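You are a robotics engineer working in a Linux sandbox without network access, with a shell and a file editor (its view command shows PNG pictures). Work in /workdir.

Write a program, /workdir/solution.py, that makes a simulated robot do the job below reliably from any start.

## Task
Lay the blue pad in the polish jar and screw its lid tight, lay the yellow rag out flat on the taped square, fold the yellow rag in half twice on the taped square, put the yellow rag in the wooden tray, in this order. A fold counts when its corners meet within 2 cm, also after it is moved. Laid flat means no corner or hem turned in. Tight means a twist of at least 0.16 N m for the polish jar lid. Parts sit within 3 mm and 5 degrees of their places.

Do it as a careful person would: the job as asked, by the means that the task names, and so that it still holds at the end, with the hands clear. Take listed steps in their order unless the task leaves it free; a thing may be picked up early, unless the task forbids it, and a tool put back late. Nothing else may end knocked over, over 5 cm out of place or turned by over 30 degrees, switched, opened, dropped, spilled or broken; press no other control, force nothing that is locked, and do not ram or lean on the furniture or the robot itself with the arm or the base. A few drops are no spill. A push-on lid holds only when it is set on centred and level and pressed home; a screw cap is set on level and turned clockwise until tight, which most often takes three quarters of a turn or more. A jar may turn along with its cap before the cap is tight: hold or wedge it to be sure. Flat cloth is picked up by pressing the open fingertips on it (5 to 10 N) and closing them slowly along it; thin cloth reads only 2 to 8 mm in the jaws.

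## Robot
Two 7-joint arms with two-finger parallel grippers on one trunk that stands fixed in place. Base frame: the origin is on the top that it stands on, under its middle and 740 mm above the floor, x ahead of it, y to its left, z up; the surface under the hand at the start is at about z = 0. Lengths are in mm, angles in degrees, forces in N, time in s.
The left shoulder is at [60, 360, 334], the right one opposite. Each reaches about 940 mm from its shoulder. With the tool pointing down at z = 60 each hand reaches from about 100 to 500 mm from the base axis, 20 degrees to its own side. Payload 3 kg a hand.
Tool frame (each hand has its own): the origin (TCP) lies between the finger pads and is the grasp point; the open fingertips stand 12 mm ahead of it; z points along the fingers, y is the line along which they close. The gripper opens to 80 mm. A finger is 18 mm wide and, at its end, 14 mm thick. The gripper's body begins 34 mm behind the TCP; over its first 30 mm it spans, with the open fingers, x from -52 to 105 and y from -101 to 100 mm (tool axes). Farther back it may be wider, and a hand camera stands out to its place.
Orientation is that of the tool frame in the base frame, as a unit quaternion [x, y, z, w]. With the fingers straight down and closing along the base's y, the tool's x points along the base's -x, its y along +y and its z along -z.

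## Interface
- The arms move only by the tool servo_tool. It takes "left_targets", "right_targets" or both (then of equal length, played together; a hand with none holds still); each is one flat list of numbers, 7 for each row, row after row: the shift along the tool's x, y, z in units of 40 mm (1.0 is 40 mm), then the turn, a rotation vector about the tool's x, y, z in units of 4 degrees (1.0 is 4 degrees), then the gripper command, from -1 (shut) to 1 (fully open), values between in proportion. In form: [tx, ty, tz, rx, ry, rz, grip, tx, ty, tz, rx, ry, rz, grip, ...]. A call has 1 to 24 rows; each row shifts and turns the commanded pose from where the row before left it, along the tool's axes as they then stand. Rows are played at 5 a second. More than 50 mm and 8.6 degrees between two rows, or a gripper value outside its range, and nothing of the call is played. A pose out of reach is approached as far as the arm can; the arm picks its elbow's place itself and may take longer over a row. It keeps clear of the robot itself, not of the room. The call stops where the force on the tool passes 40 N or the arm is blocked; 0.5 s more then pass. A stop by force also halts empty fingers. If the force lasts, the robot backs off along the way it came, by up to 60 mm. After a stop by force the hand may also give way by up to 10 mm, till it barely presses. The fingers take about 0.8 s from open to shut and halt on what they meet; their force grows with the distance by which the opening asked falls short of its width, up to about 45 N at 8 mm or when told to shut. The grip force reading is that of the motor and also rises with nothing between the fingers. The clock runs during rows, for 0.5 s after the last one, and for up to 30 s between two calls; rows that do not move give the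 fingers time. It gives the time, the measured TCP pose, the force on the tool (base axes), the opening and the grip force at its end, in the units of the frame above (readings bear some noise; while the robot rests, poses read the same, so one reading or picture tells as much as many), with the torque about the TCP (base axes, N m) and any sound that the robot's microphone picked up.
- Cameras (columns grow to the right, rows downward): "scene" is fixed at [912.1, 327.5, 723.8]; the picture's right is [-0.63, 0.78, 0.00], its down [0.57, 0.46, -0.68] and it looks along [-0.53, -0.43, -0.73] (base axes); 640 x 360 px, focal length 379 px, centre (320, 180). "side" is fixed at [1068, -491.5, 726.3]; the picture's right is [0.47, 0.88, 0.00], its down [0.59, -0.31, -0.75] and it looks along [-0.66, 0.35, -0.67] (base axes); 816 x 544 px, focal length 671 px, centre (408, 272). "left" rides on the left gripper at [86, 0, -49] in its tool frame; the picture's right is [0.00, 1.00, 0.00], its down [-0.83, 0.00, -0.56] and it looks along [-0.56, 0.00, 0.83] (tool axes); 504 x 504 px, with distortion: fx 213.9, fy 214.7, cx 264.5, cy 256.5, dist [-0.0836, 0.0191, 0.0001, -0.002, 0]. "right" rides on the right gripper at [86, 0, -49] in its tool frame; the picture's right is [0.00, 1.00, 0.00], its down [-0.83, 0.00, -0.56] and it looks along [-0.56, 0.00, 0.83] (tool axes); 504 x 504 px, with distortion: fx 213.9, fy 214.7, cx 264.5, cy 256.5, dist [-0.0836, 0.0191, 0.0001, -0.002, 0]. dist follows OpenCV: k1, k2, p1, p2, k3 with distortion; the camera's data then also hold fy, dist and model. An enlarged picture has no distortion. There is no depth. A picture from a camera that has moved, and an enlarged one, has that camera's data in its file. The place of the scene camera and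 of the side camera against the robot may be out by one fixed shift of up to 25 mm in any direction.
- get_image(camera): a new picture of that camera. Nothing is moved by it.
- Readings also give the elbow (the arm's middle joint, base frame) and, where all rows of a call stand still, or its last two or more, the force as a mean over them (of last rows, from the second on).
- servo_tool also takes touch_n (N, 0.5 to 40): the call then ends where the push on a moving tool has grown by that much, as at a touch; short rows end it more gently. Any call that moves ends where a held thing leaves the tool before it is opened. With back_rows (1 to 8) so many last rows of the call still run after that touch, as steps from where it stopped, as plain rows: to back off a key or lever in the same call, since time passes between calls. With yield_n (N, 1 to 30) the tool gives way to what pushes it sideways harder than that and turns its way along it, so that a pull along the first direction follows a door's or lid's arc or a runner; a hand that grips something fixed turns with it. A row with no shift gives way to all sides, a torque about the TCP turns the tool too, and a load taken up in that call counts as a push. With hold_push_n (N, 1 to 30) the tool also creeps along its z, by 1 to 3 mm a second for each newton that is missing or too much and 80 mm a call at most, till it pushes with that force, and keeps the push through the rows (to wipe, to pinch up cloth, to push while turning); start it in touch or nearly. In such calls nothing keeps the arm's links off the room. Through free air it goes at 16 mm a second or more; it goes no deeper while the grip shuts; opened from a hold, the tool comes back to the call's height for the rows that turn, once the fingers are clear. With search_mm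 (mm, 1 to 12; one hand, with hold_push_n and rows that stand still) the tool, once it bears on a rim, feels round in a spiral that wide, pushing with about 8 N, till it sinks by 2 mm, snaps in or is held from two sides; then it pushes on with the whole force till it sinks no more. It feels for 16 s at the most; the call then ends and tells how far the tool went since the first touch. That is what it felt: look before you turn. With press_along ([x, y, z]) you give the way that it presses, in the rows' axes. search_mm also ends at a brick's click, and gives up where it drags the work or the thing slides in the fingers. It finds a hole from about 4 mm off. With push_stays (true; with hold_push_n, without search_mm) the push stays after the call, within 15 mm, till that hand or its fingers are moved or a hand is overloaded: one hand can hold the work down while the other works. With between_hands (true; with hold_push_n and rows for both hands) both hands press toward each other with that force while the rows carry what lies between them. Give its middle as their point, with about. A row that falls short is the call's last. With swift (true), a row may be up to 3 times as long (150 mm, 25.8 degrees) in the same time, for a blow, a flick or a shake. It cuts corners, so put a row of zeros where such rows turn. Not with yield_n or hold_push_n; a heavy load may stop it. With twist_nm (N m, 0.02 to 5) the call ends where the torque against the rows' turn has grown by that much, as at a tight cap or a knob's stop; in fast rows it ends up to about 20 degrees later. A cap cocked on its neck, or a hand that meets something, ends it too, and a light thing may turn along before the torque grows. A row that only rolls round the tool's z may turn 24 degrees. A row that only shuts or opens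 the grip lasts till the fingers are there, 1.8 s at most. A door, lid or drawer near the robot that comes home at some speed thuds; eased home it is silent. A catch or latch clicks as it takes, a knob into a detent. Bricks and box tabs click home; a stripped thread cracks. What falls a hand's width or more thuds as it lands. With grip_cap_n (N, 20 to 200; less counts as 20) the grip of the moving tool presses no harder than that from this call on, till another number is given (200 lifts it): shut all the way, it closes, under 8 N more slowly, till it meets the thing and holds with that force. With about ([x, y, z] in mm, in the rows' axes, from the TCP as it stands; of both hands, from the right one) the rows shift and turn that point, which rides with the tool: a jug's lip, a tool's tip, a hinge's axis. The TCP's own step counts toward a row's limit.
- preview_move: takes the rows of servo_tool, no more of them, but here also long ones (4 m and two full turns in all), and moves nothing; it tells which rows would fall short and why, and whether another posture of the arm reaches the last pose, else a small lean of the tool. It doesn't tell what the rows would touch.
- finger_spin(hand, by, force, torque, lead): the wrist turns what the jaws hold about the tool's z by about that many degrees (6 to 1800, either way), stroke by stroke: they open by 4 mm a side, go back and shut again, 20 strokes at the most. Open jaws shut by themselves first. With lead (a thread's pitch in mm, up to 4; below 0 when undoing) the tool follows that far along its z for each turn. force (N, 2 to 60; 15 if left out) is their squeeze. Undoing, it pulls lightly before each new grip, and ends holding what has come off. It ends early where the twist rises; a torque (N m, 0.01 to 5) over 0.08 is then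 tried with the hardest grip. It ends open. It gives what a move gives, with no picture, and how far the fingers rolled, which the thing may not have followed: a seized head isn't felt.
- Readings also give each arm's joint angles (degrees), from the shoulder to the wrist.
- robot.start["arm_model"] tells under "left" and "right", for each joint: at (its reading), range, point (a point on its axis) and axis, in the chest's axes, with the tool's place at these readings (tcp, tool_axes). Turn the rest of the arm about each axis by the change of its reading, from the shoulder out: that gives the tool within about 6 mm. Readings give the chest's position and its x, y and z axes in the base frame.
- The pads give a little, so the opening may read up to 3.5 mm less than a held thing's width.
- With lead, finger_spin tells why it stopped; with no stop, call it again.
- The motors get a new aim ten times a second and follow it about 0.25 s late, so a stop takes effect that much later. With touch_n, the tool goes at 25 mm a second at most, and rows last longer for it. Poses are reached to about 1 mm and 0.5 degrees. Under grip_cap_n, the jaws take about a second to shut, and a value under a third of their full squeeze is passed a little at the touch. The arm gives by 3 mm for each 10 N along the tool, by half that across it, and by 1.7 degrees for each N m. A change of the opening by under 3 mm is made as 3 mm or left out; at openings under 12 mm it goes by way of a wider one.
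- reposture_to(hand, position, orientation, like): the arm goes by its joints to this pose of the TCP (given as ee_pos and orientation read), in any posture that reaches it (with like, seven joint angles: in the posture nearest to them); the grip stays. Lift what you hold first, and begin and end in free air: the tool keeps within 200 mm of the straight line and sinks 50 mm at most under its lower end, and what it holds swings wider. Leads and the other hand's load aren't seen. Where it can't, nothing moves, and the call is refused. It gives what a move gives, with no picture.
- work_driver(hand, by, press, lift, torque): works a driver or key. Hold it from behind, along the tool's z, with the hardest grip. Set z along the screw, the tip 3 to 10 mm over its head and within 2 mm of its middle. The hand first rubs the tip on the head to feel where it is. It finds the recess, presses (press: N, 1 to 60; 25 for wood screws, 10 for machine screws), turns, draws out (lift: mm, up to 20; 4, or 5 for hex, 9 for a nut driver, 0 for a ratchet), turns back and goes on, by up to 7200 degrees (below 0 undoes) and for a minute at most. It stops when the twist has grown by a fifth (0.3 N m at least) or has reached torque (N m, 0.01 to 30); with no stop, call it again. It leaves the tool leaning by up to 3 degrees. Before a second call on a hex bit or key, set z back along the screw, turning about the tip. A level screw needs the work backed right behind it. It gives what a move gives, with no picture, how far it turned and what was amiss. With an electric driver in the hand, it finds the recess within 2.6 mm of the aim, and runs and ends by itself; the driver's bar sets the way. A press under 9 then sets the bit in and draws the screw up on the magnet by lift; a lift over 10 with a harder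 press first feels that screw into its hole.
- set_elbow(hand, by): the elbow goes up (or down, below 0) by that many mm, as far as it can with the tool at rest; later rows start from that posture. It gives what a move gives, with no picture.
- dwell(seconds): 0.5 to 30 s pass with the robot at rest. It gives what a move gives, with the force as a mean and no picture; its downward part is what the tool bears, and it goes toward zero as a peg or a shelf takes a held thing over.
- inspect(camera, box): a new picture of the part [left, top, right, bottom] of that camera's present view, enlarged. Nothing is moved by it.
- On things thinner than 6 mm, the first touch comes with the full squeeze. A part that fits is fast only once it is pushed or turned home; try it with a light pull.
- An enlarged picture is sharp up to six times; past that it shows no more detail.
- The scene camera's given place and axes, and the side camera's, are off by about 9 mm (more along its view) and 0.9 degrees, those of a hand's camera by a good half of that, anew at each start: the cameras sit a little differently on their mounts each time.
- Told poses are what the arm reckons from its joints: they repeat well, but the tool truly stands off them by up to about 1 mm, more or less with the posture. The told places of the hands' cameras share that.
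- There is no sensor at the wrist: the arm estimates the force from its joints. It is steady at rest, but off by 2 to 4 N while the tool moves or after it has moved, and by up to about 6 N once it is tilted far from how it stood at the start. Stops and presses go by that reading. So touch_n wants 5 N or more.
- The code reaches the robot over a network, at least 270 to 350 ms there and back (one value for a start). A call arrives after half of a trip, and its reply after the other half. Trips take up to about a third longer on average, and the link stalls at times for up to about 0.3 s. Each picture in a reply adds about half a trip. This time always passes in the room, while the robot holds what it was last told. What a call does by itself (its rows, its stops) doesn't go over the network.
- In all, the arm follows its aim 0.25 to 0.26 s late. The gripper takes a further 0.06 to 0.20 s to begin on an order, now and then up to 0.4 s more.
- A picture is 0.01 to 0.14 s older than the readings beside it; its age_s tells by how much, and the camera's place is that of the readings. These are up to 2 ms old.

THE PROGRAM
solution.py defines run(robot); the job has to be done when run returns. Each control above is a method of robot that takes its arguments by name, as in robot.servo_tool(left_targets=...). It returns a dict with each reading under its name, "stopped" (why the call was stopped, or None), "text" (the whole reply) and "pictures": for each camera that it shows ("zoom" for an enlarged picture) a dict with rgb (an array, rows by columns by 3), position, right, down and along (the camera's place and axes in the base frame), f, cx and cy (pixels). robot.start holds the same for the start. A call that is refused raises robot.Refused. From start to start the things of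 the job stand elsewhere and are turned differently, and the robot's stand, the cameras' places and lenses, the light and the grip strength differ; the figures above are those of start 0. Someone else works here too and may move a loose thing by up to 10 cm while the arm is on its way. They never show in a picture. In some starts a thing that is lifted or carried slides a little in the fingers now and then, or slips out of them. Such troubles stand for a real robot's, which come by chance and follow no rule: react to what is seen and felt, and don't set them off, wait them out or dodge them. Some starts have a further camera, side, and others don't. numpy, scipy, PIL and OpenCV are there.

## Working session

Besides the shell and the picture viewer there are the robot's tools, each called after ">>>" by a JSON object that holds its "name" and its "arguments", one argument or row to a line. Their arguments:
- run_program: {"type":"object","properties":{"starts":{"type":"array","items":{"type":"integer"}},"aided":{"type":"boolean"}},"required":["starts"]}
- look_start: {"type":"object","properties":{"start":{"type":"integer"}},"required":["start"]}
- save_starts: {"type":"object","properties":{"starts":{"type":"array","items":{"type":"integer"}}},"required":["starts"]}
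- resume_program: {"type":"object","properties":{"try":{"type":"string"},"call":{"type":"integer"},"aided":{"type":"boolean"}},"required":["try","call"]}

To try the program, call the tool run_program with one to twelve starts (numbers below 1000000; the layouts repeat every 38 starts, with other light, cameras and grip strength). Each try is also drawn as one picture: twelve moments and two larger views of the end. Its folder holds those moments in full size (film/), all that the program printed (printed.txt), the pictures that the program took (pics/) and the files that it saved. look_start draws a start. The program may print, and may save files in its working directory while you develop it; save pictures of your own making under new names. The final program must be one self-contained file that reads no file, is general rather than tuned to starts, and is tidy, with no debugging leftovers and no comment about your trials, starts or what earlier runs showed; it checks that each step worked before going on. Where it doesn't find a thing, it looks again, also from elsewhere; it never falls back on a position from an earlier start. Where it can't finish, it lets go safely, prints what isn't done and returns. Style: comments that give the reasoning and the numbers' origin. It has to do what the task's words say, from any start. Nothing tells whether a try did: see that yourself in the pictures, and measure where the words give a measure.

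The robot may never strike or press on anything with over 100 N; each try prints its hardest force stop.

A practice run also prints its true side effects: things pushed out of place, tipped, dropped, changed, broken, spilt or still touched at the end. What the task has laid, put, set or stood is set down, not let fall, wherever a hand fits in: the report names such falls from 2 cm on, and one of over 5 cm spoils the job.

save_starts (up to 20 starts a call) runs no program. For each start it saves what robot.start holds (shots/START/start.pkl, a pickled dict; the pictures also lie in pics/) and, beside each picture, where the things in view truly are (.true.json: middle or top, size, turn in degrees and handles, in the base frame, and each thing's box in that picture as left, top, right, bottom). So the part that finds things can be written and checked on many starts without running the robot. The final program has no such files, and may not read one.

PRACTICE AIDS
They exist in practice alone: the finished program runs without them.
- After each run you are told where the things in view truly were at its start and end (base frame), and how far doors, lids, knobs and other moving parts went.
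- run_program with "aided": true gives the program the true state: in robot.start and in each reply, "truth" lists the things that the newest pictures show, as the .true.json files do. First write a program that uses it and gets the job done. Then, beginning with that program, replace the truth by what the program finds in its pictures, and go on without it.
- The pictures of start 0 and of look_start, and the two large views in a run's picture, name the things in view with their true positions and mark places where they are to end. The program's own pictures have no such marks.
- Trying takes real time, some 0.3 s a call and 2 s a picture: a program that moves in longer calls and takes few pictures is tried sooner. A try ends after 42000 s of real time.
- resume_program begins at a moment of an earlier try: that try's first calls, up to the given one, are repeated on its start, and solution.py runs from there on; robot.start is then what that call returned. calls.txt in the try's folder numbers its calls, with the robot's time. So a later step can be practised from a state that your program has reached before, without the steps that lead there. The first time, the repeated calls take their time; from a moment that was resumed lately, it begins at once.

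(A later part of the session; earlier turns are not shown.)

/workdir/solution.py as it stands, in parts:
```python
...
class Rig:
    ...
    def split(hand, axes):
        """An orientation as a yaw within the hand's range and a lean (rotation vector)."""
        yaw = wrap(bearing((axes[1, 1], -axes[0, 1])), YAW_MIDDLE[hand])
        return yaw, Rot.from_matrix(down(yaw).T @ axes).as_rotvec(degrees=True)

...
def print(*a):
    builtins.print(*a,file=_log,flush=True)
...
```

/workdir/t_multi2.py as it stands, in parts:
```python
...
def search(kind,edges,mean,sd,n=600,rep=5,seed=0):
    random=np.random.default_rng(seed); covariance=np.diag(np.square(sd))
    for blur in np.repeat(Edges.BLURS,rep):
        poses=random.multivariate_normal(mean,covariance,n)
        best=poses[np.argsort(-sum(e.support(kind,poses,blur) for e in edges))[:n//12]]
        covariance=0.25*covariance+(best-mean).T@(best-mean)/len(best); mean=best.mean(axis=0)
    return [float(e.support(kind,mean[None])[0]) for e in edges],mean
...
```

```bash
cd /workdir; for s in 0 1 2 3 4 5 9 11 12 14 18 32; do echo "== $s $(grep VAR runs/056_start$s/log.txt | cut -c19-)"; grep -E "SEEN|smooth |gaps|cut|Error|LOST|TRAY" runs/056_start$s/log.txt | tail -n +2 | cut -c1-135 | sed 's/, /,/g'; done
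```

```text
== 0 inset=30 skim=1.5 touch=6
SEEN t78 [372,319,366,334] s36 A118.3 | F [364,259,304,332] z[1,1,10,2] mid[14,32] top 14 0.95
  smooth z16.2 F0 by[-2,0] z14.2 F1 by[-6,-20] > F0 F0
SEEN t101 [373,320,365,334] s36 A118.4 | F [366,260,304,332] z[1,1,5,2] mid[13,32] top 14 0.95
  gaps [-8,-3,-2,-8,-1,41,-5,-5] z [1,5,2,1]
SEEN t110 [373,320,365,334] s36 A118.6 | F [366,260,304,332] z[1,1,5,2] mid[13,32] top 14 0.95
  STEP smooth stalls 0 ext 206
  smooth z16.3 F0 by[-1,-1] z14.4 F2 by[-7,-20] > F0 F0
SEEN t134 [373,321,366,334] s36 A118.6 | F [366,260,304,332] z[1,1,4,2] mid[13,32] top 14 0.95
SEEN t182 [331,370,335,374] s3 A124.7 | F [334,372,337,376] z[1,1,1,7] mid[-12,21] top 8 1.00
SEEN t226 [370,331,373,334] s3 A124.4 | F [374,334,376,339] z[1,1,1,1] mid[-1,-2] top 7 1.00
  gaps [-5,-7,-7,-9,-8,-10,-3,-5] z [1,1,1,1]
SEEN t269 [370,168,373,168] s3 A63.2 | H far[-1,-2] near[1,-3] top 12
SEEN t314 [194,167,190,169] s3 A32.7 | Q u[15,0,-3,0] v[-9,0,-6,-9] max 18 z[3,1,5,7] top 19
== 1 inset=45 skim=1.5 touch=6
SEEN t77 [359,321,375,332] s5 A120.1 | F [357,323,378,332] z[1,1,22,5] mid[-4,9] top 22 0.97
  smooth z15.8 F0 by[-14,-4] z15.9 F0 by[2,-18] > F0 F-1
SEEN t98 [374,335,366,324] s7 A122.7 | F [372,334,373,328] z[1,1,6,6] mid[-11,9] top 9 0.99
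  gaps [-6,-3,1,-4,0,-6,-6,-8] z [1,6,6,1]
SEEN t107 [374,335,366,324] s6 A122.7 | F [372,334,373,328] z[1,1,6,6] mid[-11,9] top 9 0.99
  STEP smooth stalls 0 ext 216
  smooth z16.0 F1 by[1,-7] z16.0 F0 by[-8,-2] > F0 F0
SEEN t129 [374,330,366,331] s8 A123.0 | F [371,330,377,330] z[1,1,6,6] mid[-13,7] top 9 0.99
SEEN t169 [334,368,335,369] s5 A123.9 | F [336,375,332,372] z[1,4,5,3] mid[11,-3] top 8 0.98
SEEN t212 [372,332,375,332] s5 A124.6 | F [371,336,377,332] z[1,1,3,1] mid[12,15] top 9 1.00
  gaps [-6,-2,-2,-8,-5,-9,-7,-8] z [1,3,1,1]
SEEN t255 [371,168,371,168] s4 A63.1 | H far[7,-6] near[4,-3] top 10
SEEN t302 [192,168,192,168] s4 A32.7 | Q u[8,0,-5,-1] v[-12,0,-10,-12] max 14 z[1,3,6,7] top 19
== 2 inset=60 skim=1.5 touch=6
SEEN t81 [371,328,364,332] s5 A121.5 | F [370,328,370,333] z[1,1,2,1] mid[-13,-7] top 7 0.98
  smooth z16.0 F2 by[-3,-2] z15.8 F-2 by[-10,-10] > F2 F-1
SEEN t109 [370,334,371,329] s3 A123.5 | F [370,335,377,331] z[1,1,1,1] mid[-17,-11] top 5 0.99
  gaps [-7,-5,-6,-8,-9,-11,-6,-9] z [1,1,1,1]
SEEN t117 [370,334,371,330] s5 A123.5 | F [370,335,377,331] z[1,1,1,1] mid[-17,-11] top 5 0.99
  gaps [-8,-5,-6,-8,-9,-10,-8,-9] z [1,1,1,1]
SEEN t160 [371,168,368,166] s3 A62.4 | H far[7,-7] near[2,-4] top 12
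SEEN t206 [193,170,188,169] s4 A32.6 | Q u[9,0,-9,-7] v[-14,0,-7,-9] max 19 z[1,2,1,3] top 24
SEEN t236 [173,192,168,193] s3 A33.0 | Q u[7,0,-4,-3] v[-10,0,-5,-4] max 12 z[7,8,9,11] top 24
  TRAY inset 6 misfit 4.2
== 3 inset=30 skim=3 touch=6
    cut 43 stopped in row 13 (right hand): the force on the tool passed its limit at 40 N (the readings are from after the stop); the c
SEEN t87 [357,313,373,332] s7 A118.4 | F [350,323,378,334] z[1,1,32,3] mid[0,7] top 32 0.96
  smooth z16.5 F2 by[-17,3] z16.6 F0 by[0,-19] > F-1 F0
SEEN t108 [369,331,370,328] s8 A122.7 | F [372,336,377,329] z[1,1,7,3] mid[-6,4] top 9 0.99
  gaps [-7,-5,1,-4,-5,-10,-6,-9] z [1,7,3,1]
SEEN t116 [370,331,369,327] s7 A122.7 | F [372,336,377,329] z[1,1,7,3] mid[-6,4] top 9 0.99
  STEP smooth stalls 0 ext 205
  smooth z16.3 F0 by[-3,-3] z16.5 F0 by[-5,-3] > F0 F0
SEEN t137 [371,330,368,328] s8 A122.7 | F [374,334,378,330] z[1,1,7,3] mid[-8,3] top 9 0.99
SEEN t178 [334,366,332,370] s5 A123.3 | F [336,371,331,374] z[1,2,4,5] mid[-5,-3] top 9 1.00
SEEN t222 [374,332,368,332] s5 A123.8 | F [372,336,375,335] z[4,1,2,2] mid[5,-16] top 8 1.00
  gaps [-6,-3,-3,-7,-4,-6,-4,-9] z [1,2,2,4]
SEEN t265 [371,168,371,168] s4 A62.8 | H far[5,-9] near[5,-6] top 13
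SEEN t314 [192,169,191,169] s4 A32.7 | Q u[7,0,-5,-1] v[-13,0,-11,-14] max 14 z[1,3,5,7] top 19
== 4 inset=45 skim=3 touch=6
SEEN t75 [355,314,377,334] s10 A119.2 | F [344,319,378,334] z[1,1,32,7] mid[0,12] top 32 0.95
  smooth z16.6 F0 by[-19,4] z15.9 F0 by[5,-19] > F0 F0
SEEN t98 [365,322,373,328] s11 A120.7 | F [357,328,376,330] z[1,1,13,7] mid[-12,15] top 17 0.97
  gaps [-6,-2,4,-7,-1,-6,-6,-6] z [1,13,7,1]
SEEN t106 [365,323,373,327] s10 A120.7 | F [357,328,376,330] z[1,1,13,7] mid[-12,15] top 17 0.97
  STEP smooth stalls 0 ext 208
  smooth z16.2 F0 by[-8,-6] z16.0 F0 by[0,-14] > F0 F-1
SEEN t130 [366,325,375,330] s11 A122.0 | F [357,329,378,331] z[1,1,18,7] mid[-13,12] top 18 0.97
SEEN t171 [339,367,330,370] s5 A123.9 | F [336,371,327,372] z[1,1,6,2] mid[-1,0] top 8 0.99
SEEN t217 [334,335,341,334] s4 A113.9 | F [303,332,300,336] z[1,4,13,7] mid[30,-10] top 13 0.91
  STEP smooth stalls 1 ext 189
  smooth z16.7 F0 by[-40,-2] z16.8 F0 by[-33,-6] > F-1 F2
SEEN t246 [337,337,338,332] s4 A113.8 | F [304,334,301,337] z[1,4,8,6] mid[-3,-14] top 10 0.91
  STEP smooth stalls 1 ext 197
  smooth z16.8 F0 by[-37,3] z17.8 F0 by[-36,3] > F-1 F0
SEEN t269 [339,335,339,332] s3 A114.0 | F [303,335,300,337] z[1,4,8,6] mid[-36,-15] top 10 0.92
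SEEN t319 [338,335,335,337] s6 A114.0 | F [336,307,333,299] z[7,1,5,3] mid[-9,14] top 14 0.89
== 5 inset=60 skim=3 touch=6
SEEN t71 [371,331,370,332] s6 A123.5 | F [373,328,375,331] z[1,1,1,1] mid[-9,-1] top 7 0.98
  smooth z16.0 F2 by[-3,6] z15.7 F1 by[-4,0] > F1 F1
SEEN t96 [372,336,373,330] s5 A124.6 | F [372,335,376,330] z[1,1,1,1] mid[-10,1] top 6 0.99
  gaps [-7,-3,-7,-10,-6,-9,-5,-10] z [1,1,1,1]
SEEN t105 [372,336,373,329] s4 A124.5 | F [372,335,376,330] z[1,1,1,1] mid[-10,1] top 6 0.99
  gaps [-6,-4,-7,-11,-6,-9,-6,-11] z [1,1,1,1]
SEEN t148 [375,171,367,166] s4 A63.1 | H far[6,-7] near[2,-5] top 13
SEEN t192 [192,170,189,165] s7 A32.2 | Q u[10,0,-5,-1] v[-10,0,-10,-13] max 15 z[1,1,5,6] top 29
SEEN t224 [169,191,170,188] s11 A32.0 | Q u[3,0,-3,-2] v[-6,0,-5,-6] max 8 z[7,9,11,14] top 33
  TRAY inset 5 misfit 11.2
== 9 inset=30 skim=1.5 touch=6
SEEN t79 [368,339,371,309] s18 A118.9 | F [326,334,376,317] z[1,1,6,1] mid[-15,6] top 21 0.96
  smooth z16.1 F1 by[-4,-37] z16.0 F2 by[-2,-10] > F0 F0
SEEN t102 [370,334,371,318] s22 A119.7 | F [329,328,378,320] z[1,1,1,1] mid[-17,1] top 19 0.97
  gaps [-6,18,-4,4,-8,-8,-6,-7] z [1,1,1,1]
  smooth z16.0 F1 by[2,25] z15.9 F1 by[3,5] > F0 F0
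SEEN t132 [365,334,371,329] s14 A121.7 | F [342,329,378,333] z[1,1,2,1] mid[-14,8] top 19 0.98
  STEP smooth stalls 0 ext 208
  smooth z15.9 F0 by[-7,-15] z16.0 F2 by[-1,-14] > F0 F2
SEEN t155 [375,334,368,327] s11 A122.9 | F [355,331,378,331] z[1,1,2,1] mid[-16,2] top 16 0.98
SEEN t201 [333,371,337,369] s3 A124.8 | F [335,374,338,378] z[1,1,1,1] mid[5,7] top 5 1.00
SEEN t244 [374,333,373,333] s2 A125.0 | F [377,335,377,339] z[1,1,1,1] mid[5,-5] top 4 1.00
  gaps [-7,-9,-6,-10,-9,-10,-5,-7] z [1,1,1,1]
SEEN t290 [371,168,373,167] s4 A63.0 | H far[0,-2] near[0,-3] top 12
SEEN t337 [194,169,188,169] s4 A32.6 | Q u[11,0,-3,-2] v[-6,0,-2,-4] max 15 z[3,2,7,8] top 19
== 11 inset=45 skim=1.5 touch=6
SEEN t84 [370,327,369,329] s6 A121.8 | F [364,333,376,331] z[1,4,7,5] mid[-6,8] top 10 0.98
  smooth z15.9 F0 by[-4,-1] z16.7 F1 by[-5,-8] > F-1 F1
SEEN t106 [374,335,369,328] s5 A124.0 | F [371,337,378,328] z[1,4,2,6] mid[-9,5] top 8 1.00
  gaps [-7,-2,-4,-10,-2,-9,-6,-10] z [4,2,6,1]
  smooth z16.2 F0 by[-1,12] z16.4 F0 by[4,1] > F0 F0
SEEN t135 [372,332,369,332] s5 A124.2 | F [369,336,378,335] z[1,2,4,6] mid[-8,7] top 7 1.00
  gaps [-8,-4,-4,-11,-2,-11,-6,-10] z [2,4,6,1]
SEEN t181 [371,169,372,167] s3 A63.1 | H far[6,-7] near[2,-3] top 11
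SEEN t226 [194,168,188,169] s4 A32.7 | Q u[9,0,-8,-6] v[-13,0,-9,-11] max 18 z[1,3,6,10] top 22
SEEN t257 [172,192,169,194] s3 A33.2 | Q u[8,0,-2,-3] v[-10,0,-7,-5] max 14 z[7,9,14,16] top 24
  TRAY inset 7 misfit 5.0
== 12 inset=60 skim=1.5 touch=6
SEEN t79 [362,308,371,331] s11 A117.6 | F [342,323,375,333] z[1,1,29,1] mid[-9,-4] top 29 0.95
  smooth z15.8 F3 by[-13,9] z16.5 F0 by[-3,-18] > F1 F0
SEEN t108 [370,336,371,323] s6 A122.8 | F [366,337,375,330] z[1,1,2,1] mid[-16,-3] top 6 0.99
  gaps [-8,-3,-4,-7,-7,-7,-6,-8] z [1,2,1,1]
  smooth z15.8 F2 by[4,15] z15.6 F0 by[3,-2] > F1 F0
SEEN t136 [371,333,369,329] s5 A123.3 | F [369,337,375,335] z[1,1,3,1] mid[-15,-3] top 7 0.99
  gaps [-8,-4,-4,-8,-8,-9,-6,-9] z [1,3,1,1]
SEEN t177 [370,169,368,165] s3 A62.4 | H far[8,-7] near[2,-2] top 13
SEEN t222 [193,167,191,169] s2 A32.6 | Q u[9,0,-8,-4] v[-14,0,-10,-13] max 17 z[1,3,4,5] top 23
SEEN t251 [171,195,170,193] s2 A33.4 | Q u[7,0,-3,-1] v[-10,0,-11,-11] max 12 z[7,8,11,12] top 26
  TRAY inset 5 misfit 5.6
== 14 inset=30 skim=3 touch=6
SEEN t74 [363,320,373,332] s9 A120.6 | F [361,326,377,333] z[1,1,19,1] mid[-3,5] top 19 0.97
  smooth z15.7 F0 by[-11,1] z15.7 F0 by[0,-14] > F0 F0
SEEN t95 [370,332,371,329] s8 A123.3 | F [371,336,376,331] z[1,1,5,1] mid[-6,1] top 9 1.00
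  gaps [-7,-4,0,-5,-9,-9,-6,-8] z [1,5,1,1]
  smooth z15.7 F-2 by[4,5] z16.3 F1 by[3,-2] > F-1 F0
SEEN t121 [371,330,370,332] s7 A124.0 | F [374,335,377,335] z[1,1,5,1] mid[-5,1] top 9 1.00
  STEP smooth stalls 0 ext 206
  smooth z15.8 F0 by[-3,1] z15.8 F0 by[-3,-5] > F0 F0
SEEN t142 [371,333,370,329] s8 A123.9 | F [373,336,377,334] z[1,1,7,1] mid[-7,0] top 10 1.00
SEEN t183 [335,370,334,369] s4 A124.5 | F [337,373,332,374] z[1,4,1,6] mid[7,-2] top 8 1.00
SEEN t229 [375,332,371,332] s6 A124.6 | F [373,333,376,334] z[3,1,3,1] mid[13,-11] top 8 1.00
  gaps [-6,-3,-2,-8,-10,-10,-4,-8] z [1,3,1,3]
SEEN t279 [371,188,389,156] s15 A65.4 | H far[20,-3] near[20,-42] top 17
    cut 287 stopped in row 13 (right hand): the force on the tool passed its limit at 40 N (the readings are from after the stop); the 
    cut 293 stopped in row 18 (right hand): the force on the tool passed its limit at 40 N (the readings are from after the stop); the 
    cut 305 stopped in row 12 (right hand): the force on the tool passed its limit at 40 N (the readings are from after the stop); the 
    cut 309 stopped in row 14 (right hand): the force on the tool passed its limit at 40 N (the readings are from after the stop); the 
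    cut 314 stopped in row 16 (right hand): the force on the tool passed its limit at 40 N (the readings are from after the stop); the 
    cut 320 stopped in row 12 (right hand): the force on the tool passed its limit at 40 N (the readings are from after the stop); the 
    cut 324 stopped in row 14 (right hand): the force on the tool passed its limit at 40 N (the readings are from after the stop); the 
    cut 328 stopped in row 14 (right hand): the force on the tool passed its limit at 40 N (the readings are from after the stop); the 
SEEN t337 [375,184,379,158] s8 A65.1 | H far[20,-4] near[13,-33] top 17
== 18 inset=45 skim=3 touch=6
SEEN t72 [350,312,376,333] s11 A117.5 | F [336,322,377,333] z[1,1,33,3] mid[0,8] top 33 0.95
  smooth z16.4 F2 by[-24,-1] z15.9 F2 by[4,-24] > F2 F0
SEEN t96 [362,323,374,323] s10 A119.5 | F [347,329,375,329] z[1,1,25,3] mid[-25,21] top 25 0.96
  gaps [-9,-6,8,-2,-4,-3,-6,-5] z [1,25,3,1]
  smooth z15.8 F1 by[11,5] z16.0 F0 by[-1,0] > F3 F0
SEEN t125 [372,333,370,325] s5 A122.8 | F [365,336,374,331] z[1,1,5,3] mid[-25,24] top 14 0.99
  STEP smooth stalls 0 ext 223
  smooth z16.1 F4 by[-1,-6] z16.0 F0 by[-4,-2] > F3 F0
SEEN t152 [370,335,376,325] s4 A123.8 | F [369,334,377,331] z[1,1,2,2] mid[-27,22] top 9 1.00
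SEEN t204 [331,369,334,369] s3 A123.7 | F [334,368,336,378] z[3,1,2,2] mid[-10,8] top 6 0.99
SEEN t247 [374,329,374,332] s5 A124.7 | F [374,334,374,337] z[2,2,1,1] mid[17,-1] top 5 0.99
  gaps [-8,-9,-7,-10,-6,-9,-5,-3] z [2,1,1,2]
SEEN t289 [369,168,372,165] s4 A62.5 | H far[-1,-1] near[1,-3] top 12
SEEN t339 [193,168,191,168] s4 A32.7 | Q u[15,0,-3,1] v[-8,0,-6,-10] max 18 z[3,1,2,8] top 20
== 32 inset=60 skim=3 touch=6
SEEN t78 [363,319,373,334] s8 A120.9 | F [360,332,376,334] z[1,1,1,5] mid[1,9] top 12 0.97
  smooth z15.7 F1 by[-11,-1] z15.4 F0 by[0,-18] > F0 F2
SEEN t102 [370,334,373,330] s6 A124.1 | F [370,337,377,332] z[1,2,1,4] mid[-2,4] top 5 0.99
  gaps [-6,-4,-5,-10,-2,-8,-6,-9] z [2,1,4,1]
  smooth z15.8 F0 by[4,5] z14.5 F2 by[1,-3] > F-1 F1
SEEN t132 [371,331,372,334] s4 A124.5 | F [371,336,376,334] z[1,1,1,4] mid[-1,4] top 6 1.00
  gaps [-6,-4,-6,-10,-2,-9,-6,-9] z [1,1,4,1]
SEEN t175 [373,168,371,167] s3 A63.1 | H far[7,-6] near[2,-2] top 11
    cut 207 reach left hand out of reach,approached as far as the arm can: row 14 (row 14: the arm would meet the other arm; short by 
    cut 209 reach left hand out of reach,approached as far as the arm can: row 3 (row 3: the arm would meet the other arm; short by 12
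SEEN t219 [192,168,190,169] s3 A32.6 | Q u[7,0,-10,-7] v[-11,0,-8,-9] max 17 z[1,1,1,7] top 20
SEEN t251 [172,193,167,194] s4 A33.2 | Q u[7,0,-5,-7] v[-10,0,-6,-3] max 17 z[7,8,9,15] top 26
  TRAY inset 5 misfit 4.7
```

```bash
cd /workdir; for s in 0 5 14; do stat -c '%y %n' runs/056_start$s/solution.py runs/056_start$s/log.txt | cut -c12-19,36-; done; tail -28 runs/056_start14/log.txt | cut -c1-110; grep -B8 -A3 "^SEEN t217" runs/056_start4/log.txt | cut -c1-120; grep -B12 -A3 "cut 209" runs/056_start32/log.txt | cut -c1-260; python - <<'E'
import glob,re,numpy as np
Q={'sq':[],'tray':[]}; H=[]
for f in sorted(glob.glob('runs/05[1-36]_start*/log.txt')):
    T=open(f).read().split('\n')
    for i,l in enumerate(T):
        m=re.search(r'\| Q u\[(.*?)\] v\[(.*?)\] max (\d+) z\[(.*?)\]',l)
        if m and int(m.group(3))<26:
            a=np.array([[int(x) for x in m.group(k).split(',')] for k in (1,2,4)]).T
            Q['tray' if a[:,2].min()>=6 else 'sq'].append(a)
        m=re.search(r'\| H far\[(.*?)\] near\[(.*?)\]',l)
        if m: H.append([int(x) for k in (1,2) for x in m.group(k).split(',')])
H=np.array(H); H=H[np.abs(H).max(1)<15]; print('H',len(H),H.mean(0).round(1),H.std(0).round(1))
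for k,A in Q.items():
    A=np.array(A,float); print(k,len(A),A.mean(0).T.round(1).tolist())
    for dv in (0,2,4,6):
        row=[]
        for du in (0,3,5,8):
            B=A.copy(); B[:,[2,3],0]+=du; B[:,[0,3],1]+=dv
            d=np.linalg.norm(B[:,:,None]-B[:,None],axis=-1).max((1,2)); row.append('%.1f/%.1f'%(d.mean(),np.percentile(d,90)))
        print(' dv',dv,row)
E
```

```text
07:40:24 runs/056_start0/solution.py
08:22:33 runs/056_start0/log.txt
07:41:45 runs/056_start5/solution.py
08:14:07 runs/056_start5/log.txt
07:41:43 runs/056_start14/solution.py
08:25:43 runs/056_start14/log.txt
   pinch z12.8 w1.9 w1.9
  taut 319 F3 w1.9 1.9 > 1.9 1.9
    repost l [32,-32,-20,153,-13,58,-39] [17,-30,-6,154,-3,57,-47]
    repost r [50,9,-5,105,-20,89,-40] [21,10,26,105,-24,90,-38]
SEEN t229 [375,332,371,332] s6 A124.6 | F [373,333,376,334] z[3,1,3,1] mid[13,-11] top 8 1.00
  gaps [-6,-3,-2,-8,-10,-10,-4,-8] z [1,3,1,3]
  STEP fold_first stalls 1 ext 208
   pinch z12.8 w0.0 w3.0
   pinch z12.1 w2.6
  w1 52
    repost r [49,9,-4,105,-20,88,-40] [21,10,26,105,-24,90,-38]
SEEN t279 [371,188,389,156] s15 A65.4 | H far[20,-3] near[20,-42] top 17
  STEP open_up stalls 0 ext 195
  shake right [-153,-77]
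    cut 287 stopped in row 13 (right hand): the force on the tool passed its limit at 40 N (the readings are f
    cut 293 stopped in row 18 (right hand): the force on the tool passed its limit at 40 N (the readings are f
   pinch z14.6 w0.0
    cut 305 stopped in row 12 (right hand): the force on the tool passed its limit at 40 N (the readings are f
    cut 309 stopped in row 14 (right hand): the force on the tool passed its limit at 40 N (the readings are f
    cut 314 stopped in row 16 (right hand): the force on the tool passed its limit at 40 N (the readings are f
   pinch z14.7 w0.4
    cut 320 stopped in row 12 (right hand): the force on the tool passed its limit at 40 N (the readings are f
    cut 324 stopped in row 14 (right hand): the force on the tool passed its limit at 40 N (the readings are f
    cut 328 stopped in row 14 (right hand): the force on the tool passed its limit at 40 N (the readings are f
   pinch z14.0 w0.0
    repost r [7,12,42,104,-27,91,-35] [21,10,26,105,-24,90,-38]
SEEN t337 [375,184,379,158] s8 A65.1 | H far[20,-4] near[13,-33] top 17
END t337
    repost l [42,-35,-30,153,-19,59,-33] [13,-30,-2,153,-1,57,-48]
SEEN t171 [339,367,330,370] s5 A123.9 | F [336,371,327,372] z[1,1,6,2] mid[-1,0] top 8 0.99
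  STEP open_up stalls 0 ext 190
  cost 35
  grips [-148,-184,55] [159,-167,140]
   pinch z12.8 w2.0 w1.7
  taut 329 F3 w1.7 1.7 > 1.7 1.7
    repost l [35,-33,-24,153,-14,58,-38] [13,-30,-2,153,-1,57,-48]
SEEN t217 [334,335,341,334] s4 A113.9 | F [303,332,300,336] z[1,4,13,7] mid[30,-10] top 13 0.91
  STEP smooth stalls 1 ext 189
  smooth z16.7 F0 by[-40,-2] z16.8 F0 by[-33,-6] > F-1 F2
    repost r [115,39,-85,106,12,86,-67] [24,9,22,105,-23,89,-38]
    repost r [35,3,6,113,-22,85,-42] [18,3,23,113,-23,86,-42]
SEEN t132 [371,331,372,334] s4 A124.5 | F [371,336,376,334] z[1,1,1,4] mid[-1,4] top 6 1.00
  gaps [-6,-4,-6,-10,-2,-9,-6,-9] z [1,1,4,1]
  STEP fold_first stalls 0 ext 201
   pinch z12.8 w2.9 w2.8
  w1 52
    repost r [49,3,-8,113,-22,85,-42] [18,3,23,113,-23,86,-42]
SEEN t175 [373,168,371,167] s3 A63.1 | H far[7,-6] near[2,-2] top 11
  STEP fold_second stalls 0 ext 189
   pinch z12.8 w3.4
  G w3.4 4.6
    cut 207 reach left hand out of reach, approached as far as the arm can: row 14 (row 14: the arm would meet the other arm; short by 10.0 mm and 0.0 degrees) [-2,96,84,65,-66,96,-27] [19,37,-6,111,12,62,-85]
    cut 209 reach left hand out of reach, approached as far as the arm can: row 3 (row 3: the arm would meet the other arm; short by 12.0 mm and 0.0 degrees) [-2,96,84,64,-66,96,-28] [18,37,-6,109,11,64,-85]
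    repost l [-85,71,117,146,-57,88,5] [21,-28,-2,152,-1,56,-40]
    repost r [44,3,-2,113,-22,85,-43] [18,3,23,113,-23,86,-42]
SEEN t219 [192,168,190,169] s3 A32.6 | Q u[7,0,-10,-7] v[-11,0,-8,-9] max 17 z[1,1,1,7] top 20
H 33 [ 2.  -4.   1.5 -3.2] [4.4 2.2 2.  3.3]
sq 32 [[10.9, 0.0, -4.6, -0.7], [-9.2, 0.0, -6.2, -9.5], [1.9, 1.9, 4.8, 7.3]]
 dv 0 ['16.6/18.9', '15.3/17.2', '15.3/17.5', '15.8/18.6']
 dv 2 ['16.2/18.4', '14.3/16.5', '14.1/16.3', '14.5/17.3']
 dv 4 ['16.2/18.2', '13.8/15.6', '13.3/15.2', '13.6/16.1']
 dv 6 ['16.4/18.5', '13.8/15.6', '12.9/14.4', '12.9/15.4']
tray 29 [[6.2, 0.0, -2.3, -0.6], [-6.5, 0.0, -4.4, -3.8], [8.2, 8.5, 12.0, 15.4]]
 dv 0 ['12.2/14.4', '11.5/14.4', '11.8/14.1', '12.6/15.7']
 dv 2 ['12.0/14.3', '11.0/13.4', '11.1/13.3', '12.0/14.6']
 dv 4 ['12.1/14.3', '10.9/13.3', '10.9/12.6', '11.9/14.2']
 dv 6 ['12.4/14.9', '11.1/13.4', '11.1/13.3', '12.0/14.2']
```

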